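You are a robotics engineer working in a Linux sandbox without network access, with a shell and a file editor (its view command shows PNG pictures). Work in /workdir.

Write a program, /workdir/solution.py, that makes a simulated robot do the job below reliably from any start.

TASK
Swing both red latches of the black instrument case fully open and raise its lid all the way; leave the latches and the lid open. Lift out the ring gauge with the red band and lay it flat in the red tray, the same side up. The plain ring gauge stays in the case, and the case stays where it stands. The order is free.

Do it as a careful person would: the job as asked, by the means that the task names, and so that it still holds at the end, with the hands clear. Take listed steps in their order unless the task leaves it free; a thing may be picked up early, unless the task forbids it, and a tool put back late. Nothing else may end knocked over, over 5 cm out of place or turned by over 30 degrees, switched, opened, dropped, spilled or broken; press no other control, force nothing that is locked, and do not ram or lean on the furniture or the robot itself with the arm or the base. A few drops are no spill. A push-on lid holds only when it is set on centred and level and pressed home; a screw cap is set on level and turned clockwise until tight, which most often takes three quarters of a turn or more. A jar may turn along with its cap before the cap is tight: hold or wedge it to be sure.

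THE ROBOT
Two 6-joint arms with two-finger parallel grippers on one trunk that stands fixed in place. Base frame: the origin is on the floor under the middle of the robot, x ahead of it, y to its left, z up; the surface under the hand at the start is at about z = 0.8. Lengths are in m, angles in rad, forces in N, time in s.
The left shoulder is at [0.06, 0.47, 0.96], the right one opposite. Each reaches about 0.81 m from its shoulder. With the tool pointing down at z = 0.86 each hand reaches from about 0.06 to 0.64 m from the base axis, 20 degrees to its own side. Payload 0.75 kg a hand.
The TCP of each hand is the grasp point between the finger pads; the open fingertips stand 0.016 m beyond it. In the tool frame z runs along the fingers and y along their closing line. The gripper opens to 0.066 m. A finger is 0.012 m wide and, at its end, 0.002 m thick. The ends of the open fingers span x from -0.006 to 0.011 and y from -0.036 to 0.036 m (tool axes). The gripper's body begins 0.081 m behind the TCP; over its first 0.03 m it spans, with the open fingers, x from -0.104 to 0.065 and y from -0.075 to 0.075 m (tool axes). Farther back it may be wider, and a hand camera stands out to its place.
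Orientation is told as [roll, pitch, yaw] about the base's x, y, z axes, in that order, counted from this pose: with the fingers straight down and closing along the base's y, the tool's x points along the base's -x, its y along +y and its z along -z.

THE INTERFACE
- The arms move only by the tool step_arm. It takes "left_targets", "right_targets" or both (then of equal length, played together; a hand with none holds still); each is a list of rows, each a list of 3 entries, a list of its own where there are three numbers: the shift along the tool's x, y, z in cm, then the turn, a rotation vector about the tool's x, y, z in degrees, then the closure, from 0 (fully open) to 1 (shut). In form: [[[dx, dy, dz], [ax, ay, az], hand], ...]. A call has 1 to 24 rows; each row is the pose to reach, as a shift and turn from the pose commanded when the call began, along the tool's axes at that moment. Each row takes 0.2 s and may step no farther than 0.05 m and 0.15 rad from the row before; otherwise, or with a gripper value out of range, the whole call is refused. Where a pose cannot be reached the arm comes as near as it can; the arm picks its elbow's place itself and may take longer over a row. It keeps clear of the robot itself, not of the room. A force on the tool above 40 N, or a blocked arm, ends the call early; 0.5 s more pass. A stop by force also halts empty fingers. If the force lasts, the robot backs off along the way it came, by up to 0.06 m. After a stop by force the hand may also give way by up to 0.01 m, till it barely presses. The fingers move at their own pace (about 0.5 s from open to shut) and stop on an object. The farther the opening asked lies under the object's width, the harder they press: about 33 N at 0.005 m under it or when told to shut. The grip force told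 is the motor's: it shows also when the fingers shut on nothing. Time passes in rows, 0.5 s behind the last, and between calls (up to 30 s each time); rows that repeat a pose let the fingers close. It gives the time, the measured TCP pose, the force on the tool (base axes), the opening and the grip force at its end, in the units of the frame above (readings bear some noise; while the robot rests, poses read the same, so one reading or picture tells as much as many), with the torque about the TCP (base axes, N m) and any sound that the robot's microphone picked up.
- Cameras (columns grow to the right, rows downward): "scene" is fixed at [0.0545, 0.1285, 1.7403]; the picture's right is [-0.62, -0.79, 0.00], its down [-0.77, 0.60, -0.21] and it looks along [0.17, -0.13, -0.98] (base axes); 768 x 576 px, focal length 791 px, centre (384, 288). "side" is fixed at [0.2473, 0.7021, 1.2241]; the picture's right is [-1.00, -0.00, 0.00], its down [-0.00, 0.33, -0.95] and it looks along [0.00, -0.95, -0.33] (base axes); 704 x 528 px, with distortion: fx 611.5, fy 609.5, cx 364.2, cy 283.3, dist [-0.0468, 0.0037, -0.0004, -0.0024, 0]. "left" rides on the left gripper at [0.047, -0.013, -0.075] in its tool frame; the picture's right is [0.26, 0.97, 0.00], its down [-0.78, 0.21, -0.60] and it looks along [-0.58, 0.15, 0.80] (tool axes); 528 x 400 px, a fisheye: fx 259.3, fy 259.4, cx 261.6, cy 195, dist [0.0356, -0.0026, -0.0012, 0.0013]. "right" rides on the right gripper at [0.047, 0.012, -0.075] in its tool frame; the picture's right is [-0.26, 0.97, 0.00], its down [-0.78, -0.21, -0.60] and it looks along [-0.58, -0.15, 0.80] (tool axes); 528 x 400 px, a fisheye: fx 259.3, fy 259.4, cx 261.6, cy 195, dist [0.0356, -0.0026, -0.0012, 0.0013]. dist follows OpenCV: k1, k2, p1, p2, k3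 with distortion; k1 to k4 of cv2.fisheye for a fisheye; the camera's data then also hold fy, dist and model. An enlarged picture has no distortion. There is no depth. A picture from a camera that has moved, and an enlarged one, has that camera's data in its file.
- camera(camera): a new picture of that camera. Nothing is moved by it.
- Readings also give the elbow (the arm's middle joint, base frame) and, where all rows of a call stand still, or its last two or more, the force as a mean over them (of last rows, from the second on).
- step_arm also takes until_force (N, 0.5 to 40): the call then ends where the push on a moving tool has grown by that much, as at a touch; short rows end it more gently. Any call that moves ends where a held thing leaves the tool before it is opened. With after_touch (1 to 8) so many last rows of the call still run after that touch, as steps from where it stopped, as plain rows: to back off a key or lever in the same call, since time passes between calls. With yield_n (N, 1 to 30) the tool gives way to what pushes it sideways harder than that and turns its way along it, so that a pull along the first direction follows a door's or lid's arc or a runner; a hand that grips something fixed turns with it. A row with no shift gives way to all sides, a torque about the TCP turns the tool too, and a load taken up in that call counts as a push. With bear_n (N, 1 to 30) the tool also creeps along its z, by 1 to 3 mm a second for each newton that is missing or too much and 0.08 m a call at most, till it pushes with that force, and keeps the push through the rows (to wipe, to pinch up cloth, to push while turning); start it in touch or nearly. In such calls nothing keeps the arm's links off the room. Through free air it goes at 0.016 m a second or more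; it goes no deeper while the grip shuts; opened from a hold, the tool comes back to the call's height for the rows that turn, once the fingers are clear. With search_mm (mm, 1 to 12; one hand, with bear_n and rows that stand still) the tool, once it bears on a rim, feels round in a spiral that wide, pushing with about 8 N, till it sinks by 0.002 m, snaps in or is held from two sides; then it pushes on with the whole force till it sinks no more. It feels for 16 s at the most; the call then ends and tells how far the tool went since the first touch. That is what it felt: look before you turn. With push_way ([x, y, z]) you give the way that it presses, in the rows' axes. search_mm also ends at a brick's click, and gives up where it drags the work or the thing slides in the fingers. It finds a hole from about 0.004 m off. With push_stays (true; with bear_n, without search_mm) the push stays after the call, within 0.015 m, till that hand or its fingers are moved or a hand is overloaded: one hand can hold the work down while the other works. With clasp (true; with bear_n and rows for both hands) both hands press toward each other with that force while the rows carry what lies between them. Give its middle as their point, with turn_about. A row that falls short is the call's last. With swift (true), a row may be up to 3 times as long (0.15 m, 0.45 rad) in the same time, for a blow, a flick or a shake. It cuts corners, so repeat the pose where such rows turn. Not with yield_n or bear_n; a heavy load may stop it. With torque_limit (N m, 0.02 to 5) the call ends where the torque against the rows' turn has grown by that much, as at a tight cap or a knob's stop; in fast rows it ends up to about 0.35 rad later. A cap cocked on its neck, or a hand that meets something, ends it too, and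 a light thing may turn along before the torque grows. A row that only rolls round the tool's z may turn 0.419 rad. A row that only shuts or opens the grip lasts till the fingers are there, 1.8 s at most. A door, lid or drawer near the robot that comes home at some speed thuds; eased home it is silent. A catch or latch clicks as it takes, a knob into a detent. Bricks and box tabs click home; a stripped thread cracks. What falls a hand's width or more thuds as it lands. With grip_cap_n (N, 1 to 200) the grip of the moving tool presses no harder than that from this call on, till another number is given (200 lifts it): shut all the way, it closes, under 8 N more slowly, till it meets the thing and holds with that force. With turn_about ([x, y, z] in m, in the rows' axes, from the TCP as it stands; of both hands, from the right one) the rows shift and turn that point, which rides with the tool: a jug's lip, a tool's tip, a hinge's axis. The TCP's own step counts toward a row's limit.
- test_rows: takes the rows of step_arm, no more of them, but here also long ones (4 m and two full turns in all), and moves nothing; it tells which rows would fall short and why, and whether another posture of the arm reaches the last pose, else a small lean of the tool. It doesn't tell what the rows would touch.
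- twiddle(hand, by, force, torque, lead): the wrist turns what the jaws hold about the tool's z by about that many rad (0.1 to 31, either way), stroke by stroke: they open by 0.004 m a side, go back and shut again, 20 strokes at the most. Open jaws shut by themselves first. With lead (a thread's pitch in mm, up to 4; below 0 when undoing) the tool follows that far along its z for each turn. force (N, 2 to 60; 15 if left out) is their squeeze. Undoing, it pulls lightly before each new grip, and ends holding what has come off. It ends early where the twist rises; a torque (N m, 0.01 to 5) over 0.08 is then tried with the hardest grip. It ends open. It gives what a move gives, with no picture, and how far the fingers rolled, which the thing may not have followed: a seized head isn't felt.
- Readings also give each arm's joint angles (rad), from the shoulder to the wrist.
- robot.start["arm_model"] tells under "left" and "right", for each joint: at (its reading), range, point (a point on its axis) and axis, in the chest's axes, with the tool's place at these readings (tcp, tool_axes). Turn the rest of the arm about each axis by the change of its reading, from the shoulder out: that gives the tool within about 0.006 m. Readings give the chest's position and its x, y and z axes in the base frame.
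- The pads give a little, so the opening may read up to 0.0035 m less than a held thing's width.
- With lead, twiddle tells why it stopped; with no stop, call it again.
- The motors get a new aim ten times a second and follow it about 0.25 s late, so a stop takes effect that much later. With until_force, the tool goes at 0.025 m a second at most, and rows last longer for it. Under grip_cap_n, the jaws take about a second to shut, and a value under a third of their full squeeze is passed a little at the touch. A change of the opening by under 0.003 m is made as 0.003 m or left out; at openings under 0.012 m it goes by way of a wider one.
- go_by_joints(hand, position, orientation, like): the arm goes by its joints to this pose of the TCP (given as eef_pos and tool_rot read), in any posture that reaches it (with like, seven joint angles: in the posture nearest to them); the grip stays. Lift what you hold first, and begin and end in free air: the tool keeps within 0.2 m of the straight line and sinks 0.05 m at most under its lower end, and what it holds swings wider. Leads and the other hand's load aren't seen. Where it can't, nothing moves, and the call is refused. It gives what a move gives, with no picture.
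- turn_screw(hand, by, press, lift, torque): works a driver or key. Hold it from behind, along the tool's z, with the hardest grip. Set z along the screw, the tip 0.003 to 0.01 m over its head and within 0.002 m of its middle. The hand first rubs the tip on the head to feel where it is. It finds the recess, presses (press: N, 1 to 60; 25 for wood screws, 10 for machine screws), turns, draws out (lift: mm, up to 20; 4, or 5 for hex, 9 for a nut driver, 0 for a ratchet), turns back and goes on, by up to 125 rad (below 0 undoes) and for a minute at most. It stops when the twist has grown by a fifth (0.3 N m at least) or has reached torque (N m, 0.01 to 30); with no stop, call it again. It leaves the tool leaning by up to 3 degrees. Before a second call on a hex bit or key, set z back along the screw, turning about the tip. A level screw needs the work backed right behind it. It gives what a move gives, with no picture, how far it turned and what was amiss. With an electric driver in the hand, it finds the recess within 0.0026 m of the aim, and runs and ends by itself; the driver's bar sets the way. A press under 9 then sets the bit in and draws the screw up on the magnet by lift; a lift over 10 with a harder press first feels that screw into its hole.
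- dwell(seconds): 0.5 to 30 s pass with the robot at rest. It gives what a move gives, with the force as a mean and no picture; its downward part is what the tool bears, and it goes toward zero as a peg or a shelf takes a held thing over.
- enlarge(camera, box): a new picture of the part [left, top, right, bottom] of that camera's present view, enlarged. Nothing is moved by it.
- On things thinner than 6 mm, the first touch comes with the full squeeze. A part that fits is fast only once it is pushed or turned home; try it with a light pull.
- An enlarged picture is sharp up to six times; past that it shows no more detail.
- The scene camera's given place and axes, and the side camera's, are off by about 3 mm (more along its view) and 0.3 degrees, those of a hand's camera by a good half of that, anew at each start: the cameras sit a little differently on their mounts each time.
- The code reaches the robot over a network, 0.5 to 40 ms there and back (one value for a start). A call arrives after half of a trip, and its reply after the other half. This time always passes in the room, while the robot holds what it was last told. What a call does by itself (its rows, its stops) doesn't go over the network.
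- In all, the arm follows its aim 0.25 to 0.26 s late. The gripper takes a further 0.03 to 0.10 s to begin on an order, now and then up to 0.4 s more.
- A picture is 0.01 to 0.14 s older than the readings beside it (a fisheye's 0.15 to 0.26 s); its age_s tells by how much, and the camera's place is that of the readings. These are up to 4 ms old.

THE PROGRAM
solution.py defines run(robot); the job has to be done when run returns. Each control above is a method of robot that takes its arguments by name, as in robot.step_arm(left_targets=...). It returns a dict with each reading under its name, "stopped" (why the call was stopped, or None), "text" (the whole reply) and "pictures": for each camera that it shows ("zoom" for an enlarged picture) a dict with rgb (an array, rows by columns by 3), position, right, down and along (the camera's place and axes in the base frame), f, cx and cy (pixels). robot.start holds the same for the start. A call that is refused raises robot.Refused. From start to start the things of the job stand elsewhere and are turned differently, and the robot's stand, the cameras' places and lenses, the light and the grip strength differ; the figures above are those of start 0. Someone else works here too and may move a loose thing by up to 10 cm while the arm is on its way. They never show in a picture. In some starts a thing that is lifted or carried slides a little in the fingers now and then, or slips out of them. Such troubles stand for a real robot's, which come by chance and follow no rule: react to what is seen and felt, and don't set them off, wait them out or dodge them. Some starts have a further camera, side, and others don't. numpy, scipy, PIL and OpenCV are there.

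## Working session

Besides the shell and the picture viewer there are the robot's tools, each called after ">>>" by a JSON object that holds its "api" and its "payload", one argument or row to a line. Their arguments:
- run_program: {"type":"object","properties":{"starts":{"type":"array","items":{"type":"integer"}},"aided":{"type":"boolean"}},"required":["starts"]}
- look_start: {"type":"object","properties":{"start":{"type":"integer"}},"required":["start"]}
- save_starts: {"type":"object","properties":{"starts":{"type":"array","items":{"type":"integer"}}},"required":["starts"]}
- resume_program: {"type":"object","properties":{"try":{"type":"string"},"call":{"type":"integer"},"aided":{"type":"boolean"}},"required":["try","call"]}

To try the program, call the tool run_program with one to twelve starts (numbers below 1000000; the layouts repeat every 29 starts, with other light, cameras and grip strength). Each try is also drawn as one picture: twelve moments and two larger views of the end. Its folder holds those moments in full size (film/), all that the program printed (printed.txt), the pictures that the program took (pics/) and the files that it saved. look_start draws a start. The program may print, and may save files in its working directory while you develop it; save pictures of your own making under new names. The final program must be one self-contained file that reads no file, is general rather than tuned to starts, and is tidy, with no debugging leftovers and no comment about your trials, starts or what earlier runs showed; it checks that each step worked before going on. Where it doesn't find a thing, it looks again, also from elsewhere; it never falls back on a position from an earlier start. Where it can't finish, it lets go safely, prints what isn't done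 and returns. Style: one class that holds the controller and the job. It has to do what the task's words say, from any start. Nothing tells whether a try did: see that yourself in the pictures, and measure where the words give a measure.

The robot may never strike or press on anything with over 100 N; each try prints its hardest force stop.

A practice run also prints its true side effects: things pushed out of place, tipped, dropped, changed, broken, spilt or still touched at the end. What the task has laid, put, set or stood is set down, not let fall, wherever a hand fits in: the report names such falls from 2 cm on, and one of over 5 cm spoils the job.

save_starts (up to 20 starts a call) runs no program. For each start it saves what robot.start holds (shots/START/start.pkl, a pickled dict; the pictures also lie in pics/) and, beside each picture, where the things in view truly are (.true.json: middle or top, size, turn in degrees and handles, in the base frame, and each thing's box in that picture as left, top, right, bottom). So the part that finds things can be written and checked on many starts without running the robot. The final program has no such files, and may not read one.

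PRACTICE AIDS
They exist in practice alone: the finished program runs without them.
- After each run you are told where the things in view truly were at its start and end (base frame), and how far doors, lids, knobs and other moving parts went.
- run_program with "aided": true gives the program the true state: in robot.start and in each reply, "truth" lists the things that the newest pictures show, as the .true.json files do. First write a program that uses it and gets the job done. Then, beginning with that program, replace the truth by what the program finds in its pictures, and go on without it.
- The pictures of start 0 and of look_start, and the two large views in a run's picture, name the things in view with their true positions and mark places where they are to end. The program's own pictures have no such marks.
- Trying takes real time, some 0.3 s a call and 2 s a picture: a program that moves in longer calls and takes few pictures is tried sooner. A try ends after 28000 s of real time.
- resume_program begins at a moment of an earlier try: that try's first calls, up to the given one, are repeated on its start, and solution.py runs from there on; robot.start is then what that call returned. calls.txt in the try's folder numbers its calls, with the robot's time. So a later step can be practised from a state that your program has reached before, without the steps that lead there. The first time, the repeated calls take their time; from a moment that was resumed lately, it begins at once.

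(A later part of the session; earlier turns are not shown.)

>>> {"api": "run_program", "payload": {
  "starts": [29,34,39,30,31,32,35,36,37,41],
  "aided": true
}}

```text
start 29: the program ran to its end; ended at 239 s after 163 calls; force stops 0; side effects: none; picture: runs/026_start29/film.png
truly, at the start (base frame, m): left case latch middle [0.291, 0.204, 0.836], turned to 0.0 degrees (shut 0.0, open 80.0); right case latch middle [0.291, 0.02, 0.836], turned to 0.0 degrees (shut 0.0, open 80.0); instrument case lid middle [0.39, 0.112, 0.85], turned to -0.0 degrees (shut 0.0, open 100.0); red-banded ring gauge middle [0.39, 0.062, 0.814], turned -88.0 degrees; scrap tray middle [0.379, -0.199, 0.812], turned -120.0 degrees; instrument case middle [0.383, 0.112, 0.818], turned -90.0 degrees; projector lamp switch middle [0.485, -0.2, 0.86], turned to -0.0 degrees (shut 0.0, open 70.0); plain impact blank middle [0.35, 0.405, 0.809], turned -86.0 degrees; notching machine clamp lever middle [0.64, 0.285, 1.023], turned to 0.0 degrees (shut 0.0, open 70.0); plain impact blank middle [0.39, 0.405, 0.809], turned -87.0 degrees; notching clamp jaw middle [0.649, 0.23, 0.978], slid to 0.0 (shut 0.0, open 0.013); plain impact blank middle [0.43, 0.405, 0.809], turned -88.0 degrees; projector focus dial middle [0.485, -0.28, 0.86], turned to -0.0 degrees (shut 0.0, open 200.0); steel specimen tray middle [0.39, 0.45, 0.808], turned -90.0 degrees; notching ram middle [0.693, 0.23, 1.163], slid to 0.0 (shut 0.0, open 0.12); notched impact bar middle [0.35, 0.495, 0.809], turned -89.0 degrees
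truly, at the end (base frame, m): left case latch middle [0.286, 0.203, 0.817], turned to 80.0 degrees (shut 0.0, open 80.0); right case latch middle [0.285, 0.019, 0.817], turned to 80.0 degrees (shut 0.0, open 80.0); instrument case lid middle [0.517, 0.11, 0.923], turned to 100.0 degrees (shut 0.0, open 100.0); red-banded ring gauge middle [0.376, -0.207, 0.813], turned -104.0 degrees; scrap tray middle [0.378, -0.201, 0.812], turned -120.0 degrees; plain impact blank middle [0.35, 0.405, 0.809], turned -86.0 degrees; notched impact bar middle [0.35, 0.495, 0.809], turned -89.0 degrees; plain impact blank middle [0.39, 0.405, 0.809], turned -87.0 degrees; steel specimen tray middle [0.39, 0.45, 0.808], turned -90.0 degrees; notched impact bar middle [0.39, 0.495, 0.809], turned -92.0 degrees; plain impact blank middle [0.43, 0.405, 0.809], turned -88.0 degrees; test order middle [0.41, -0.5, 0.8], its own corners [[0.298, -0.437, 0.801], [0.313, -0.585, 0.8], [0.522, -0.563, 0.8], [0.507, -0.415, 0.8]], 100% lying open; notched impact bar middle [0.43, 0.495, 0.809], turned -94.0 degrees; projector focus dial middle [0.485, -0.28, 0.86], turned to -0.0 degrees (shut 0.0, open 200.0); cooling bath power switch middle [0.505, 0.56, 0.865], turned to -0.0 degrees (shut 0.0, open 70.0); projector lamp switch middle [0.485, -0.2, 0.86], turned to -0.0 degrees (shut 0.0, open 70.0)
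truly, parts that move: left case latch turns from 0 (shut) to 80 (open) degrees: 0 at the start, 0 to 80 on the way, 80 at the end; right case latch turns from 0 (shut) to 80 (open) degrees: 0 at the start, 0 to 80 on the way, 80 at the end; instrument case lid turns from 0 (shut) to 100 (open) degrees: -0 at the start, -0 to 100 on the way, 100 at the end; projector lamp switch turns from 0 (shut) to 70 (open) degrees: -0 at the start, -0 to -0 on the way, -0 at the end; notching machine clamp lever turns from 0 (shut) to 70 (open) degrees: 0 at the start, 0 to 0 on the way, 0 at the end; notching clamp jaw slides from 0 (shut) to 13 (open) mm: 0 at the start, 0 to 0 on the way, 0 at the end; projector focus dial turns from 0 (shut) to 200 (open) degrees: -0 at the start, -0 to -0 on the way, -0 at the end; notching ram slides from 0 (shut) to 120 (open) mm: 0 at the start, 0 to 0 on the way, 0 at the end
The job is done.

start 34: the program ran to its end; ended at 185 s after 131 calls; force stops 0; side effects: none; picture: runs/026_start34/film.png
truly, at the start (base frame, m): left case latch middle [0.304, 0.062, 0.836], turned to 0.0 degrees (shut 0.0, open 80.0); right case latch middle [0.304, -0.122, 0.836], turned to 0.0 degrees (shut 0.0, open 80.0); instrument case lid middle [0.403, -0.03, 0.85], turned to -0.0 degrees (shut 0.0, open 100.0); scrap tray middle [0.439, -0.357, 0.812], turned -179.0 degrees; cooling bath power switch middle [0.555, 0.51, 0.865], turned to -0.0 degrees (shut 0.0, open 70.0); notched impact bar middle [0.4, 0.445, 0.809], turned -89.0 degrees; notched impact bar middle [0.44, 0.445, 0.809], turned -92.0 degrees; notched impact bar middle [0.48, 0.445, 0.809], turned -94.0 degrees; cooling bath temperature dial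 middle [0.555, 0.6, 0.865], turned to -0.0 degrees (shut 0.0, open 120.0); steel specimen tray middle [0.44, 0.4, 0.808], turned -90.0 degrees; plain impact blank middle [0.4, 0.355, 0.809], turned -86.0 degrees; plain impact blank middle [0.44, 0.355, 0.809], turned -87.0 degrees; plain impact blank middle [0.48, 0.355, 0.809], turned -88.0 degrees; projector lamp switch middle [0.535, -0.25, 0.86], turned to -0.0 degrees (shut 0.0, open 70.0); instrument case middle [0.396, -0.03, 0.818], turned -90.0 degrees; projector focus dial middle [0.535, -0.33, 0.86], turned to -0.0 degrees (shut 0.0, open 200.0)
truly, at the end (base frame, m): left case latch middle [0.296, 0.065, 0.817], turned to 80.0 degrees (shut 0.0, open 80.0); right case latch middle [0.295, -0.119, 0.817], turned to 80.0 degrees (shut 0.0, open 80.0); instrument case lid middle [0.526, -0.027, 0.923], turned to 99.3 degrees (shut 0.0, open 100.0); red-banded ring gauge middle [0.438, -0.36, 0.813], turned -120.0 degrees; scrap tray middle [0.439, -0.358, 0.812], turned -179.0 degrees; notched impact bar middle [0.4, 0.445, 0.809], turned -89.0 degrees; plain impact blank middle [0.4, 0.355, 0.809], turned -86.0 degrees; notched impact bar middle [0.44, 0.445, 0.809], turned -92.0 degrees; steel specimen tray middle [0.44, 0.4, 0.808], turned -90.0 degrees; plain impact blank middle [0.44, 0.355, 0.809], turned -87.0 degrees; notched impact bar middle [0.48, 0.445, 0.809], turned -94.0 degrees; plain impact blank middle [0.48, 0.355, 0.809], turned -88.0 degrees; projector focus dial middle [0.535, -0.33, 0.86], turned to -0.0 degrees (shut 0.0, open 200.0); test order middle [0.46, -0.55, 0.8], its own corners [[0.348, -0.487, 0.801], [0.363, -0.635, 0.8], [0.572, -0.613, 0.8], [0.557, -0.465, 0.8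]], 100% lying open; cooling bath power switch middle [0.555, 0.51, 0.865], turned to -0.0 degrees (shut 0.0, open 70.0); projector lamp switch middle [0.535, -0.25, 0.86], turned to -0.0 degrees (shut 0.0, open 70.0)
truly, parts that move: left case latch turns from 0 (shut) to 80 (open) degrees: 0 at the start, 0 to 80 on the way, 80 at the end; right case latch turns from 0 (shut) to 80 (open) degrees: 0 at the start, 0 to 80 on the way, 80 at the end; instrument case lid turns from 0 (shut) to 100 (open) degrees: -0 at the start, -0 to 99.3 on the way, 99.3 at the end; cooling bath power switch turns from 0 (shut) to 70 (open) degrees: -0 at the start, -0 to -0 on the way, -0 at the end; cooling bath temperature dial turns from 0 (shut) to 120 (open) degrees: -0 at the start, -0 to -0 on the way, -0 at the end; projector lamp switch turns from 0 (shut) to 70 (open) degrees: -0 at the start, -0 to -0 on the way, -0 at the end; projector focus dial turns from 0 (shut) to 200 (open) degrees: -0 at the start, -0 to -0 on the way, -0 at the end; middle window bench drawer slides from 0 (shut) to 380 (open) mm: 0 at the start, 0 to 0 on the way, 0 at the end
The job is done.

start 39: the program ran to its end; ended at 202 s after 139 calls; force stops 0; side effects: none; picture: runs/026_start39/film.png
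truly, at the start (base frame, m): left case latch middle [0.362, 0.162, 0.836], turned to 0.0 degrees (shut 0.0, open 80.0); right case latch middle [0.362, -0.022, 0.836], turned to 0.0 degrees (shut 0.0, open 80.0); instrument case lid middle [0.461, 0.07, 0.85], turned to -0.0 degrees (shut 0.0, open 100.0); scrap tray middle [0.357, -0.268, 0.812], turned -16.0 degrees; projector lamp switch middle [0.485, -0.15, 0.86], turned to -0.0 degrees (shut 0.0, open 70.0); projector focus dial middle [0.485, -0.23, 0.86], turned to -0.0 degrees (shut 0.0, open 200.0); thread ring gauge middle [0.461, 0.12, 0.814], turned -88.0 degrees; instrument case middle [0.454, 0.07, 0.818], turned -90.0 degrees; notching machine clamp lever middle [0.64, 0.335, 1.023], turned to 0.0 degrees (shut 0.0, open 70.0); notching machine wheel middle [0.66, 0.154, 0.923], turned to 0.0 degrees (shut 0.0, open 720.0)
truly, at the end (base frame, m): left case latch middle [0.324, 0.132, 0.817], turned to 80.0 degrees (shut 0.0, open 80.0); right case latch middle [0.353, -0.05, 0.817], turned to 80.0 degrees (shut 0.0, open 80.0); instrument case lid middle [0.567, 0.078, 0.923], turned to 100.0 degrees (shut 0.0, open 100.0); red-banded ring gauge middle [0.354, -0.269, 0.813], turned -99.0 degrees; scrap tray middle [0.355, -0.269, 0.812], turned -16.0 degrees; plain impact blank middle [0.35, 0.455, 0.809], turned -86.0 degrees; plain impact blank middle [0.39, 0.455, 0.809], turned -87.0 degrees; steel specimen tray middle [0.39, 0.5, 0.808], turned -90.0 degrees; test order middle [0.41, -0.45, 0.8], its own corners [[0.298, -0.387, 0.801], [0.313, -0.535, 0.8], [0.522, -0.513, 0.8], [0.507, -0.365, 0.8]], 100% lying open; projector focus dial middle [0.485, -0.23, 0.86], turned to -0.0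 degrees (shut 0.0, open 200.0); notching machine clamp lever middle [0.64, 0.335, 1.023], turned to 0.0 degrees (shut 0.0, open 70.0); projector stage wheel middle [0.59, -0.469, 0.871], turned to 0.0 degrees (shut -360.0, open 360.0); projector lamp switch middle [0.485, -0.15, 0.86], turned to -0.0 degrees (shut 0.0, open 70.0)
truly, parts that move: left case latch turns from 0 (shut) to 80 (open) degrees: 0 at the start, 0 to 80 on the way, 80 at the end; right case latch turns from 0 (shut) to 80 (open) degrees: 0 at the start, 0 to 80 on the way, 80 at the end; instrument case lid turns from 0 (shut) to 100 (open) degrees: -0 at the start, -0 to 100 on the way, 100 at the end; projector lamp switch turns from 0 (shut) to 70 (open) degrees: -0 at the start, -0 to -0 on the way, -0 at the end; projector focus dial turns from 0 (shut) to 200 (open) degrees: -0 at the start, -0 to -0 on the way, -0 at the end; notching machine clamp lever turns from 0 (shut) to 70 (open) degrees: 0 at the start, 0 to 0 on the way, 0 at the end; notching machine wheel turns from 0 (shut) to 720 (open) degrees: 0 at the start, 0 to 0 on the way, 0 at the end; projector stage wheel turns from -360 (shut) to 360 (open) degrees: 0 at the start, 0 to 0 on the way, 0 at the end
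The job is done.

start 30: the program ran to its end; ended at 226 s after 157 calls; force stops 0; side effects: none; picture: runs/026_start30/film.png
truly, at the start (base frame, m): left case latch middle [0.391, 0.209, 0.836], turned to 0.0 degrees (shut 0.0, open 80.0); right case latch middle [0.391, 0.025, 0.836], turned to 0.0 degrees (shut 0.0, open 80.0); instrument case lid middle [0.49, 0.117, 0.85], turned to -0.0 degrees (shut 0.0, open 100.0); scrap tray middle [0.412, -0.207, 0.812], turned 92.0 degrees; instrument case middle [0.483, 0.117, 0.818], turned -90.0 degrees; plain impact blank middle [0.45, 0.405, 0.809], turned -86.0 degrees; projector lamp switch middle [0.585, -0.2, 0.86], turned to -0.0 degrees (shut 0.0, open 70.0); plain impact blank middle [0.49, 0.405, 0.809], turned -87.0 degrees; plain impact blank middle [0.53, 0.405, 0.809], turned -88.0 degrees
truly, at the end (base frame, m): left case latch middle [0.386, 0.217, 0.817], turned to 80.0 degrees (shut 0.0, open 80.0); right case latch middle [0.383, 0.033, 0.817], turned to 80.0 degrees (shut 0.0, open 80.0); instrument case lid middle [0.616, 0.122, 0.923], turned to 100.0 degrees (shut 0.0, open 100.0); red-banded ring gauge middle [0.407, -0.209, 0.813], turned -115.0 degrees; scrap tray middle [0.411, -0.208, 0.812], turned 93.0 degrees; plain impact blank middle [0.45, 0.405, 0.809], turned -86.0 degrees; notched impact bar middle [0.45, 0.495, 0.809], turned -89.0 degrees; plain impact blank middle [0.49, 0.405, 0.809], turned -87.0 degrees; steel specimen tray middle [0.49, 0.45, 0.808], turned -90.0 degrees; notched impact bar middle [0.49, 0.495, 0.809], turned -92.0 degrees; test order middle [0.51, -0.5, 0.8], its own corners [[0.398, -0.437, 0.801], [0.413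, -0.585, 0.8], [0.622, -0.563, 0.8], [0.607, -0.415, 0.8]], 100% lying open; plain impact blank middle [0.53, 0.405, 0.809], turned -88.0 degrees; notched impact bar middle [0.53, 0.495, 0.809], turned -94.0 degrees
truly, parts that move: left case latch turns from 0 (shut) to 80 (open) degrees: 0 at the start, 0 to 80 on the way, 80 at the end; right case latch turns from 0 (shut) to 80 (open) degrees: 0 at the start, 0 to 80 on the way, 80 at the end; instrument case lid turns from 0 (shut) to 100 (open) degrees: -0 at the start, -0 to 100 on the way, 100 at the end; projector lamp switch turns from 0 (shut) to 70 (open) degrees: -0 at the start, -0 to -0 on the way, -0 at the end; projector focus dial turns from 0 (shut) to 200 (open) degrees: -0 at the start, -0 to -0 on the way, -0 at the end; middle window bench drawer slides from 0 (shut) to 380 (open) mm: 0 at the start, 0 to 0 on the way, 0 at the end; notching machine wheel turns from 0 (shut) to 720 (open) degrees: 0 at the start, 0 to 0 on the way, 0 at the end; right window bench top drawer slides from 0 (shut) to 380 (open) mm: 0 at the start, 0 to 0 on the way, 0 at the end
The job is done.

start 31: the program ran to its end; ended at 205 s after 141 calls; force stops 0; side effects: none; picture: runs/026_start31/film.png
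truly, at the start (base frame, m): left case latch middle [0.341, 0.207, 0.836], turned to 0.0 degrees (shut 0.0, open 80.0); right case latch middle [0.341, 0.023, 0.836], turned to 0.0 degrees (shut 0.0, open 80.0); instrument case lid middle [0.44, 0.115, 0.85], turned to -0.0 degrees (shut 0.0, open 100.0); scrap tray middle [0.447, -0.165, 0.812], turned -34.0 degrees; projector lamp switch middle [0.535, -0.15, 0.86], turned to -0.0 degrees (shut 0.0, open 70.0); instrument case middle [0.433, 0.115, 0.818], turned -90.0 degrees; thread ring gauge middle [0.44, 0.165, 0.814], turned -88.0 degrees; projector focus dial middle [0.535, -0.23, 0.86], turned to -0.0 degrees (shut 0.0, open 200.0); notching machine clamp lever middle [0.69, 0.335, 1.023], turned to 0.0 degrees (shut 0.0, open 70.0); plain impact blank middle [0.4, 0.455, 0.809], turned -86.0 degrees; plain impact blank middle [0.44, 0.455, 0.809], turned -87.0 degrees; notching ram middle [0.743, 0.28, 1.163], slid to 0.0 (shut 0.0, open 0.12); plain impact blank middle [0.48, 0.455, 0.809], turned -88.0 degrees; steel specimen tray middle [0.44, 0.5, 0.808], turned -90.0 degrees
truly, at the end (base frame, m): left case latch middle [0.333, 0.206, 0.817], turned to 80.0 degrees (shut 0.0, open 80.0); right case latch middle [0.335, 0.022, 0.817], turned to 80.0 degrees (shut 0.0, open 80.0); instrument case lid middle [0.566, 0.117, 0.923], turned to 100.0 degrees (shut 0.0, open 100.0); red-banded ring gauge middle [0.442, -0.173, 0.813], turned -119.0 degrees; scrap tray middle [0.447, -0.168, 0.812], turned -35.0 degrees; plain impact blank middle [0.44, 0.455, 0.809], turned -87.0 degrees; steel specimen tray middle [0.44, 0.5, 0.808], turned -90.0 degrees; test order middle [0.46, -0.45, 0.8],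 its own corners [[0.348, -0.387, 0.801], [0.363, -0.535, 0.8], [0.572, -0.513, 0.8], [0.557, -0.365, 0.8]], 100% lying open; plain impact blank middle [0.48, 0.455, 0.809], turned -88.0 degrees; notched impact bar middle [0.48, 0.545, 0.809], turned -94.0 degrees; projector focus dial middle [0.535, -0.23, 0.86], turned to -0.0 degrees (shut 0.0, open 200.0)
truly, parts that move: left case latch turns from 0 (shut) to 80 (open) degrees: 0 at the start, 0 to 80 on the way, 80 at the end; right case latch turns from 0 (shut) to 80 (open) degrees: 0 at the start, 0 to 80 on the way, 80 at the end; instrument case lid turns from 0 (shut) to 100 (open) degrees: -0 at the start, -0 to 100 on the way, 100 at the end; projector lamp switch turns from 0 (shut) to 70 (open) degrees: -0 at the start, -0 to -0 on the way, -0 at the end; projector focus dial turns from 0 (shut) to 200 (open) degrees: -0 at the start, -0 to -0 on the way, -0 at the end; notching machine clamp lever turns from 0 (shut) to 70 (open) degrees: 0 at the start, 0 to 0 on the way, 0 at the end; notching ram slides from 0 (shut) to 120 (open) mm: 0 at the start, 0 to 0 on the way, 0 at the end; middle window bench drawer slides from 0 (shut) to 380 (open) mm: 0 at the start, 0 to 0 on the way, 0 at the end
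The job is done.

start 32: the program ran to its end; ended at 189 s after 132 calls; force stops 0; side effects: none; picture: runs/026_start32/film.png
truly, at the start (base frame, m): left case latch middle [0.341, 0.057, 0.836], turned to 0.0 degrees (shut 0.0, open 80.0); right case latch middle [0.341, -0.127, 0.836], turned to 0.0 degrees (shut 0.0, open 80.0); instrument case lid middle [0.44, -0.035, 0.85], turned to -0.0 degrees (shut 0.0, open 100.0); red-banded ring gauge middle [0.44, -0.085, 0.814], turned -88.0 degrees; scrap tray middle [0.458, -0.276, 0.812], turned 87.0 degrees; instrument case middle [0.433, -0.035, 0.818], turned -90.0 degrees; projector lamp switch middle [0.535, -0.2, 0.86], turned to -0.0 degrees (shut 0.0, open 70.0); projector focus dial middle [0.535, -0.28, 0.86], turned to -0.0 degrees (shut 0.0, open 200.0)
truly, at the end (base frame, m): left case latch middle [0.333, 0.054, 0.817], turned to 80.0 degrees (shut 0.0, open 80.0); right case latch middle [0.334, -0.13, 0.817], turned to 80.0 degrees (shut 0.0, open 80.0); instrument case lid middle [0.565, -0.037, 0.923], turned to 99.5 degrees (shut 0.0, open 100.0); red-banded ring gauge middle [0.456, -0.273, 0.813], turned -107.0 degrees; scrap tray middle [0.458, -0.276, 0.812], turned 87.0 degrees; plain impact blank middle [0.4, 0.405, 0.809], turned -86.0 degrees; notched impact bar middle [0.4, 0.495, 0.809], turned -89.0 degrees; plain impact blank middle [0.44, 0.405, 0.809], turned -87.0 degrees; steel specimen tray middle [0.44, 0.45, 0.808], turned -90.0 degrees; notched impact bar middle [0.44, 0.495, 0.809], turned -92.0 degrees; plain impact blank middle [0.48, 0.405, 0.809], turned -88.0 degrees; notched impact bar middle [0.48, 0.495, 0.809], turned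 -94.0 degrees; test order middle [0.46, -0.5, 0.8], its own corners [[0.348, -0.437, 0.801], [0.363, -0.585, 0.8], [0.572, -0.563, 0.8], [0.557, -0.415, 0.8]], 100% lying open; projector focus dial middle [0.535, -0.28, 0.86], turned to -0.0 degrees (shut 0.0, open 200.0); cooling bath power switch middle [0.555, 0.56, 0.865], turned to -0.0 degrees (shut 0.0, open 70.0)
truly, parts that move: left case latch turns from 0 (shut) to 80 (open) degrees: 0 at the start, 0 to 80 on the way, 80 at the end; right case latch turns from 0 (shut) to 80 (open) degrees: 0 at the start, 0 to 80 on the way, 80 at the end; instrument case lid turns from 0 (shut) to 100 (open) degrees: -0 at the start, -0 to 99.5 on the way, 99.5 at the end; projector lamp switch turns from 0 (shut) to 70 (open) degrees: -0 at the start, -0 to -0 on the way, -0 at the end; projector focus dial turns from 0 (shut) to 200 (open) degrees: -0 at the start, -0 to -0 on the way, -0 at the end; cooling bath power switch turns from 0 (shut) to 70 (open) degrees: -0 at the start, -0 to -0 on the way, -0 at the end; middle window bench drawer slides from 0 (shut) to 380 (open) mm: 0 at the start, 0 to 0 on the way, 0 at the end; notching clamp jaw slides from 0 (shut) to 13 (open) mm: 0 at the start, 0 to 0 on the way, 0 at the end
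The job is done.

start 35: the program ran to its end; ended at 204 s after 138 calls; force stops 0; side effects: none; picture: runs/026_start35/film.png
truly, at the start (base frame, m): left case latch middle [0.296, 0.112, 0.836], turned to 0.0 degrees (shut 0.0, open 80.0); right case latch middle [0.296, -0.072, 0.836], turned to 0.0 degrees (shut 0.0, open 80.0); instrument case lid middle [0.395, 0.02, 0.85], turned to -0.0 degrees (shut 0.0, open 100.0); red-banded ring gauge middle [0.395, -0.03, 0.814], turned -88.0 degrees; scrap tray middle [0.421, -0.313, 0.812], turned 56.0 degrees; instrument case middle [0.388, 0.02, 0.818], turned -90.0 degrees; projector lamp switch middle [0.535, -0.2, 0.86], turned to -0.0 degrees (shut 0.0, open 70.0); projector focus dial middle [0.535, -0.28, 0.86], turned to -0.0 degrees (shut 0.0, open 200.0)
truly, at the end (base frame, m): left case latch middle [0.291, 0.109, 0.817], turned to 80.0 degrees (shut 0.0, open 80.0); right case latch middle [0.29, -0.075, 0.817], turned to 80.0 degrees (shut 0.0, open 80.0); instrument case lid middle [0.523, 0.016, 0.923], turned to 100.0 degrees (shut 0.0, open 100.0); red-banded ring gauge middle [0.422, -0.313, 0.813], turned -116.0 degrees; scrap tray middle [0.421, -0.313, 0.812], turned 56.0 degrees; plain impact blank middle [0.4, 0.405, 0.809], turned -86.0 degrees; notched impact bar middle [0.4, 0.495, 0.809], turned -89.0 degrees; plain impact blank middle [0.44, 0.405, 0.809], turned -87.0 degrees; steel specimen tray middle [0.44, 0.45, 0.808], turned -90.0 degrees; notched impact bar middle [0.44, 0.495, 0.809], turned -92.0 degrees; test order middle [0.46, -0.5, 0.8], its own corners [[0.348, -0.437, 0.801], [0.363, -0.585, 0.8], [0.572, -0.563, 0.8], [0.557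, -0.415, 0.8]], 100% lying open; plain impact blank middle [0.48, 0.405, 0.809], turned -88.0 degrees; notched impact bar middle [0.48, 0.495, 0.809], turned -94.0 degrees; projector focus dial middle [0.535, -0.28, 0.86], turned to -0.0 degrees (shut 0.0, open 200.0); cooling bath power switch middle [0.555, 0.56, 0.865], turned to -0.0 degrees (shut 0.0, open 70.0)
truly, parts that move: left case latch turns from 0 (shut) to 80 (open) degrees: 0 at the start, 0 to 80 on the way, 80 at the end; right case latch turns from 0 (shut) to 80 (open) degrees: 0 at the start, 0 to 80 on the way, 80 at the end; instrument case lid turns from 0 (shut) to 100 (open) degrees: -0 at the start, -0 to 100 on the way, 100 at the end; projector lamp switch turns from 0 (shut) to 70 (open) degrees: -0 at the start, -0 to -0 on the way, -0 at the end; projector focus dial turns from 0 (shut) to 200 (open) degrees: -0 at the start, -0 to -0 on the way, -0 at the end; cooling bath power switch turns from 0 (shut) to 70 (open) degrees: -0 at the start, -0 to -0 on the way, -0 at the end; middle window bench drawer slides from 0 (shut) to 380 (open) mm: 0 at the start, 0 to 0 on the way, 0 at the end; right window bench top drawer slides from 0 (shut) to 380 (open) mm: 0 at the start, 0 to 0 on the way, 0 at the end
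The job is done.

start 36: the program ran to its end; ended at 188 s after 129 calls; force stops 0; side effects: none; picture: runs/026_start36/film.png
truly, at the start (base frame, m): left case latch middle [0.341, 0.079, 0.836], turned to 0.0 degrees (shut 0.0, open 80.0); right case latch middle [0.341, -0.105, 0.836], turned to 0.0 degrees (shut 0.0, open 80.0); instrument case lid middle [0.44, -0.013, 0.85], turned to -0.0 degrees (shut 0.0, open 100.0); scrap tray middle [0.389, -0.281, 0.812], turned -11.0 degrees; thread ring gauge middle [0.44, 0.037, 0.814], turned -88.0 degrees; instrument case middle [0.433, -0.013, 0.818], turned -90.0 degrees; projector lamp switch middle [0.535, -0.2, 0.86], turned to -0.0 degrees (shut 0.0, open 70.0); projector focus dial middle [0.535, -0.28, 0.86], turned to -0.0 degrees (shut 0.0, open 200.0)
truly, at the end (base frame, m): left case latch middle [0.332, 0.08, 0.817], turned to 80.0 degrees (shut 0.0, open 80.0); right case latch middle [0.333, -0.104, 0.817], turned to 80.0 degrees (shut 0.0, open 80.0); instrument case lid middle [0.564, -0.012, 0.923], turned to 100.0 degrees (shut 0.0, open 100.0); red-banded ring gauge middle [0.374, -0.282, 0.813], turned -103.0 degrees; scrap tray middle [0.391, -0.283, 0.812], turned -11.0 degrees; plain impact blank middle [0.4, 0.405, 0.809], turned -86.0 degrees; notched impact bar middle [0.4, 0.495, 0.809], turned -89.0 degrees; plain impact blank middle [0.44, 0.405, 0.809], turned -87.0 degrees; steel specimen tray middle [0.44, 0.45, 0.808], turned -90.0 degrees; notched impact bar middle [0.44, 0.495, 0.809], turned -92.0 degrees; plain impact blank middle [0.48, 0.405, 0.809], turned -88.0 degrees; notched impact bar middle [0.48, 0.495, 0.809], turned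 -94.0 degrees; test order middle [0.46, -0.5, 0.8], its own corners [[0.348, -0.437, 0.801], [0.363, -0.585, 0.8], [0.572, -0.563, 0.8], [0.557, -0.415, 0.8]], 100% lying open; projector focus dial middle [0.535, -0.28, 0.86], turned to -0.0 degrees (shut 0.0, open 200.0)
truly, parts that move: left case latch turns from 0 (shut) to 80 (open) degrees: 0 at the start, 0 to 80 on the way, 80 at the end; right case latch turns from 0 (shut) to 80 (open) degrees: 0 at the start, 0 to 80 on the way, 80 at the end; instrument case lid turns from 0 (shut) to 100 (open) degrees: -0 at the start, -0 to 100 on the way, 100 at the end; projector lamp switch turns from 0 (shut) to 70 (open) degrees: -0 at the start, -0 to -0 on the way, -0 at the end; projector focus dial turns from 0 (shut) to 200 (open) degrees: -0 at the start, -0 to -0 on the way, -0 at the end; middle window bench drawer slides from 0 (shut) to 380 (open) mm: 0 at the start, 0 to 0 on the way, 0 at the end; notching clamp jaw slides from 0 (shut) to 13 (open) mm: 0 at the start, 0 to 0 on the way, 0 at the end; notching machine clamp lever turns from 0 (shut) to 70 (open) degrees: 0 at the start, 0 to 0 on the way, 0 at the end
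The job is done.

start 37: the program ran to its end; ended at 185 s after 129 calls; force stops 0; side effects: none; picture: runs/026_start37/film.png
truly, at the start (base frame, m): left case latch middle [0.391, 0.307, 0.836], turned to 0.0 degrees (shut 0.0, open 80.0); right case latch middle [0.391, 0.123, 0.836], turned to 0.0 degrees (shut 0.0, open 80.0); instrument case lid middle [0.49, 0.215, 0.85], turned to -0.0 degrees (shut 0.0, open 100.0); red-banded ring gauge middle [0.49, 0.165, 0.814], turned -88.0 degrees; scrap tray middle [0.456, -0.002, 0.812], turned -71.0 degrees; instrument case middle [0.483, 0.215, 0.818], turned -90.0 degrees; plain impact blank middle [0.45, 0.405, 0.809], turned -86.0 degrees; plain impact blank middle [0.49, 0.405, 0.809], turned -87.0 degrees; test order middle [0.51, -0.5, 0.8], its own corners [[0.398, -0.437, 0.801], [0.413, -0.585, 0.8], [0.622, -0.563, 0.8], [0.607, -0.415, 0.8]], 100% lying open; plain impact blank middle [0.53, 0.405, 0.809], turned -88.0 degrees; steel specimen tray middle [0.49, 0.45, 0.808], turned -90.0 degrees; notched impact bar middle [0.45, 0.495, 0.809], turned -89.0 degrees; notched impact bar middle [0.49, 0.495, 0.809], turned -92.0 degrees
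truly, at the end (base frame, m): left case latch middle [0.387, 0.318, 0.817], turned to 80.0 degrees (shut 0.0, open 80.0); right case latch middle [0.379, 0.134, 0.817], turned to 80.0 degrees (shut 0.0, open 80.0); instrument case lid middle [0.615, 0.215, 0.923], turned to 100.0 degrees (shut 0.0, open 100.0); red-banded ring gauge middle [0.455, 0.003, 0.813], turned -101.0 degrees; scrap tray middle [0.456, -0.002, 0.812], turned -72.0 degrees; plain impact blank middle [0.45, 0.405, 0.809], turned -86.0 degrees; notched impact bar middle [0.45, 0.495, 0.809], turned -89.0 degrees; plain impact blank middle [0.49, 0.405, 0.809], turned -87.0 degrees; steel specimen tray middle [0.49, 0.45, 0.808], turned -90.0 degrees; notched impact bar middle [0.49, 0.495, 0.809], turned -92.0 degrees; test order middle [0.51, -0.5, 0.8], its own corners [[0.398, -0.437, 0.801], [0.413, -0.585, 0.8], [0.622, -0.563, 0.8], [0.607, -0.415, 0.8]], 100% lying open; plain impact blank middle [0.53, 0.405, 0.809], turned -88.0 degrees; thread ring gauge middle [0.497, 0.271, 0.814], turned -90.0 degrees; notched impact bar middle [0.53, 0.495, 0.809], turned -94.0 degrees; instrument case middle [0.489, 0.221, 0.818], turned -93.0 degrees
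truly, parts that move: left case latch turns from 0 (shut) to 80 (open) degrees: 0 at the start, 0 to 80 on the way, 80 at the end; right case latch turns from 0 (shut) to 80 (open) degrees: 0 at the start, 0 to 80 on the way, 80 at the end; instrument case lid turns from 0 (shut) to 100 (open) degrees: -0 at the start, -0 to 100 on the way, 100 at the end; projector lamp switch turns from 0 (shut) to 70 (open) degrees: -0 at the start, -0 to -0 on the way, -0 at the end; projector focus dial turns from 0 (shut) to 200 (open) degrees: -0 at the start, -0 to -0 on the way, -0 at the end; middle window bench drawer slides from 0 (shut) to 380 (open) mm: 0 at the start, 0 to 0 on the way, 0 at the end; notching machine wheel turns from 0 (shut) to 720 (open) degrees: 0 at the start, 0 to 0 on the way, 0 at the end; notching clamp jaw slides from 0 (shut) to 13 (open) mm: 0 at the start, 0 to 0 on the way, 0 at the end
The job is done.

start 41: the program ran to its end; ended at 408 s after 282 calls; force stops 0; side effects: none; picture: runs/026_start41/film.png
truly, at the start (base frame, m): left case latch middle [0.391, 0.121, 0.836], turned to 0.0 degrees (shut 0.0, open 80.0); right case latch middle [0.391, -0.063, 0.836], turned to 0.0 degrees (shut 0.0, open 80.0); instrument case lid middle [0.49, 0.029, 0.85], turned to -0.0 degrees (shut 0.0, open 100.0); scrap tray middle [0.441, -0.203, 0.812], turned 46.0 degrees; thread ring gauge middle [0.49, 0.079, 0.814], turned -88.0 degrees; instrument case middle [0.483, 0.029, 0.818], turned -90.0 degrees; projector lamp switch middle [0.585, -0.15, 0.86], turned to -0.0 degrees (shut 0.0, open 70.0); projector focus dial middle [0.585, -0.23, 0.86], turned to -0.0 degrees (shut 0.0, open 200.0)
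truly, at the end (base frame, m): left case latch middle [0.385, 0.12, 0.817], turned to 80.0 degrees (shut 0.0, open 80.0); right case latch middle [0.379, -0.064, 0.817], turned to 80.0 degrees (shut 0.0, open 80.0); instrument case lid middle [0.613, 0.02, 0.923], turned to 100.0 degrees (shut 0.0, open 100.0); red-banded ring gauge middle [0.442, -0.204, 0.813], turned 176.0 degrees; scrap tray middle [0.441, -0.203, 0.812], turned 45.0 degrees; plain impact blank middle [0.45, 0.455, 0.809], turned -86.0 degrees; notched impact bar middle [0.45, 0.545, 0.809], turned -89.0 degrees; plain impact blank middle [0.49, 0.455, 0.809], turned -87.0 degrees; steel specimen tray middle [0.49, 0.5, 0.808], turned -90.0 degrees; notched impact bar middle [0.49, 0.545, 0.809], turned -92.0 degrees; test order middle [0.51, -0.45, 0.8], its own corners [[0.398, -0.387, 0.801], [0.413, -0.535, 0.8], [0.622, -0.513, 0.8], [0.607, -0.365, 0.8]], 100% lying open; plain impact blank middle [0.53, 0.455, 0.809], turned -88.0 degrees
truly, parts that move: left case latch turns from 0 (shut) to 80 (open) degrees: 0 at the start, 0 to 80 on the way, 80 at the end; right case latch turns from 0 (shut) to 80 (open) degrees: 0 at the start, 0 to 80 on the way, 80 at the end; instrument case lid turns from 0 (shut) to 100 (open) degrees: -0 at the start, -0 to 100 on the way, 100 at the end; projector lamp switch turns from 0 (shut) to 70 (open) degrees: -0 at the start, -0 to -0 on the way, -0 at the end; projector focus dial turns from 0 (shut) to 200 (open) degrees: -0 at the start, -0 to -0 on the way, -0 at the end; right window bench top drawer slides from 0 (shut) to 380 (open) mm: 0 at the start, 0 to 0 on the way, 0 at the end; projector stage slides from -10 (shut) to 10 (open)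 mm: 0 at the start, 0 to 0 on the way, 0 at the end; middle window bench drawer slides from 0 (shut) to 380 (open) mm: 0 at the start, 0 to 0 on the way, 0 at the end
The job is done.
```

```bash
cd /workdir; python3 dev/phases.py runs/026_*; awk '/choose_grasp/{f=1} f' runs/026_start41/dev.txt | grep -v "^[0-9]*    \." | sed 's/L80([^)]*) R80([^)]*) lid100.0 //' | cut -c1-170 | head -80
```

```text
start29 F p31(2,4,0) s80 p32(4,-5,0) s80 lift 87~87 94~94 100~100 take STOPslip del take del | total 8,-2,0
start30 F p30(2,4,0) s80(2,3,-1) p23 s80 lift 86~86 94~94 100~101 take del SHORT take del | total 6,6,-1
start31 F p33(3,5,-1) s80 p32(2,-2,0) s80(1,-3,1) lift 87~87 94~94 100~100 take del | total 6,0,1
start32 F p33(4,-5,0) s80 p33(2,3,0) s80 lift 86~87 93~94 99~100 take del | total 6,-2,0
start34 F p25 s80 p25(2,3,-0) s80 lift 86~87 93~94 99~100 take del | total 4,2,-0
start35 F p24(2,3,0) s80 p36(2,-3,0) s80 lift(4,-4,-0) 86~86 93~93 100~100 take del | total 8,-4,-0
start36 F p33(2,-2,0) s80 p24(2,3,-0) s80 lift 87~87 94~94 100~100 take del | total 4,2,0
start37 F p21(2,4,-0) s80(0,3,-2) p28(2,-3,-1) s80 lift 86~87 94~94 100~100 take del | total 5,6,-2
start39 F p31(3,5,0) s80 p30(2,-3,0) s80 lift 90~90(-6,-0,2) (-9,-10,6) 100~100F take del | total -10,-11,9
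start41 F p25(2,2,-0) s80(2,4,-1) p33(2,-3,0) s80 lift 87~87 94~94 100~100 take STOPslip del take! take!(0,-3,-0) take! take!(-2,-4,-0) take! take! take! take del | total 4,-5,-2
114 choose_grasp -> (right,35,15,[0.442,-0.198,45.107])  | ring[0.495,-0.017,0.814]t0
120 fit_ring -> ([499.0,-20.8,818.2],[-51.2,-89.7,994.6]) (0.990,140,(-0.800,-0.200,4.200,5.100,-2.900)) | ring[0.495,-0.017,0.814]t0
125 take_ring right -> True  | ring[0.496,-0.018,0.814]t0
128 STOPPED stopped in row 8 (right hand): the held thing left the tool; the commanded pose is now the measured one
129 joints right [0.73, 0.44, 0.0, 1.71, 0.02, 0.34, -0.06] [0.728, 0.447, 0.0, 1.716, 0.019, 0.346, -0.052] None
129 set_down right -> False  | ring[0.467,-0.068,0.834]t49
129 deliver_ring right -> None  | ring[0.467,-0.068,0.834]t49
135 fit_tray -> [0.442,-0.198,45.139] (0.990,0.890)[[0.441,-0.203,0.812],46.0] | ring[0.464,-0.042,0.814]t0
135 shows_disc -> False 0.0 | ring[0.464,-0.042,0.814]t0
138 shows_disc -> False 0.0 | ring[0.464,-0.042,0.814]t0
142 fit_ring -> ([469.0,-42.6,812.4],[-17.6,-22.5,999.6]) (1.000,100,(1.800,-1.000,-1.600,1.300,-1.000)) | ring[0.464,-0.042,0.814]t0
142 choose_grasp -> (right,30,0,[0.442,-0.198,45.139])  | ring[0.464,-0.042,0.814]t0
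146 fit_ring -> ([468.8,-42.6,812.3],[1.6,-3.4,1000.0]) (1.000,110,(1.400,0.800,-1.700,0.200,0.100)) | ring[0.464,-0.042,0.814]t0
150 take_ring right -> False  | ring[0.464,-0.042,0.814]t0
155 fit_ring -> ([466.8,-47.0,813.2],[-6.7,-1.2,1000.0]) (1.000,120,(1.400,-0.600,-0.800,0.100,-0.400)) | ring[0.462,-0.046,0.814]t0
155 choose_grasp -> (right,30,-15,[0.442,-0.198,45.139])  | ring[0.462,-0.046,0.814]t0
159 fit_ring -> ([466.6,-47.1,812.5],[-0.1,2.3,1000.0]) (1.000,120,(-0.300,1.300,-1.500,-0.100,-0.000)) | ring[0.462,-0.046,0.814]t0
160 take_ring right -> False  | ring[0.464,-0.044,0.814]t0
165 fit_ring -> None (0.740,90,(-40.000,-18.900,19.900,-40.000,11.700)) | ring[0.464,-0.044,0.814]t0
171 fit_ring -> ([467.4,-46.3,814.0],[-4.3,18.3,999.8]) (1.000,150,(0.700,-1.000,0.000,-1.100,-0.200)) | ring[0.464,-0.044,0.814]t0
171 choose_grasp -> (right,35,0,[0.442,-0.198,45.139])  | ring[0.464,-0.044,0.814]t0
177 fit_ring -> ([469.5,-44.1,811.7],[7.9,10.5,999.9]) (1.000,120,(2.900,0.000,-2.300,-0.600,0.500)) | ring[0.464,-0.044,0.814]t0
181 take_ring right -> False  | ring[0.464,-0.044,0.814]t0
186 fit_ring -> ([467.6,-48.5,813.5],[-9.3,3.8,999.9]) (1.000,110,(0.400,-0.800,-0.500,-0.200,-0.500)) | ring[0.463,-0.047,0.814]t0
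186 choose_grasp -> (right,35,15,[0.442,-0.198,45.139])  | ring[0.463,-0.047,0.814]t0
190 fit_ring -> None (0.630,90,(12.800,-40.000,1.300,-23.500,11.100)) | ring[0.463,-0.047,0.814]t0
190 take_ring right -> False  | ring[0.463,-0.047,0.814]t0
195 fit_ring -> None (0.760,90,(-40.000,-17.000,19.200,-40.000,12.000)) | ring[0.463,-0.047,0.814]t0
201 fit_ring -> ([465.3,-49.3,812.5],[-5.8,14.7,999.9]) (1.000,150,(0.300,-0.700,-1.500,-0.800,-0.300)) | ring[0.463,-0.047,0.814]t0
201 choose_grasp -> (right,30,15,[0.442,-0.198,45.139])  | ring[0.463,-0.047,0.814]t0
207 fit_ring -> None (0.840,60,(19.100,-31.600,3.100,-11.900,7.000)) | ring[0.463,-0.047,0.814]t0
207 take_ring right -> False  | ring[0.463,-0.047,0.814]t0
212 fit_ring -> None (0.700,100,(-40.000,-17.200,19.400,-40.000,10.600)) | ring[0.463,-0.047,0.814]t0
218 fit_ring -> ([465.8,-49.6,813.3],[-5.1,4.1,1000.0]) (1.000,150,(0.800,-1.000,-0.700,-0.200,-0.300)) | ring[0.463,-0.047,0.814]t0
218 choose_grasp -> (right,40,0,[0.442,-0.198,45.139])  | ring[0.463,-0.047,0.814]t0
224 fit_ring -> ([466.8,-49.0,812.7],[-11.2,1.8,999.9]) (1.000,120,(1.500,-0.200,-1.300,-0.100,-0.600)) | ring[0.463,-0.047,0.814]t0
228 take_ring right -> False  | ring[0.463,-0.047,0.814]t0
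233 fit_ring -> None (0.200,60,(-40.000,4.700,9.800,-29.700,-30.300)) | ring[0.461,-0.05,0.814]t0
239 fit_ring -> ([464.6,-52.8,813.1],[-2.7,6.9,1000.0]) (1.000,150,(1.100,-1.900,-0.900,-0.400,-0.200)) | ring[0.461,-0.05,0.814]t0
239 choose_grasp -> (right,35,30,[0.442,-0.198,45.139])  | ring[0.461,-0.05,0.814]t0
244 fit_ring -> None (0.720,40,(11.600,-14.900,-6.800,-27.200,25.500)) | ring[0.461,-0.05,0.814]t0
244 take_ring right -> False  | ring[0.461,-0.05,0.814]t0
249 fit_ring -> None (0.500,80,(-40.000,-15.600,22.800,-40.000,2.200)) | ring[0.461,-0.05,0.814]t0
255 fit_ring -> ([464.2,-52.2,814.5],[-19.7,22.9,999.5]) (1.000,170,(-1.400,-0.700,0.500,-1.300,-1.100)) | ring[0.461,-0.05,0.814]t0
255 choose_grasp -> (right,30,30,[0.442,-0.198,45.139])  | ring[0.461,-0.05,0.814]t0
261 fit_ring -> ([465.0,-51.2,812.1],[-19.9,0.6,999.8]) (1.000,100,(2.200,-0.900,-1.900,-0.000,-1.100)) | ring[0.461,-0.05,0.814]t0
267 take_ring right -> True  | ring[0.464,-0.05,0.814]t0
272 fit_tray -> [0.444,-0.197,46.04] (0.650,0.870)[[0.441,-0.203,0.812],46.0] | ring[0.415,-0.215,0.862]t1
273 fit_tray -> [0.439,-0.207,46.733] (0.570,0.950)[[0.441,-0.203,0.812],46.0] | ring[0.415,-0.215,0.862]t1
273 follow_tray right -> True  | ring[0.415,-0.215,0.862]t1
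276 set_down right -> True  | ring[0.442,-0.204,0.813]t0 tray[0.442,-0.203,0.812]t0
276 deliver_ring right -> None  | ring[0.442,-0.204,0.813]t0 tray[0.442,-0.203,0.812]t0
282 fit_tray -> [0.443,-0.198,44.99] (0.820,0.870)[[0.441,-0.203,0.812],45.0] | ring[0.442,-0.204,0.813]t0
282 shows_disc -> True [29.10.2] | ring[0.442,-0.204,0.813]t0
```

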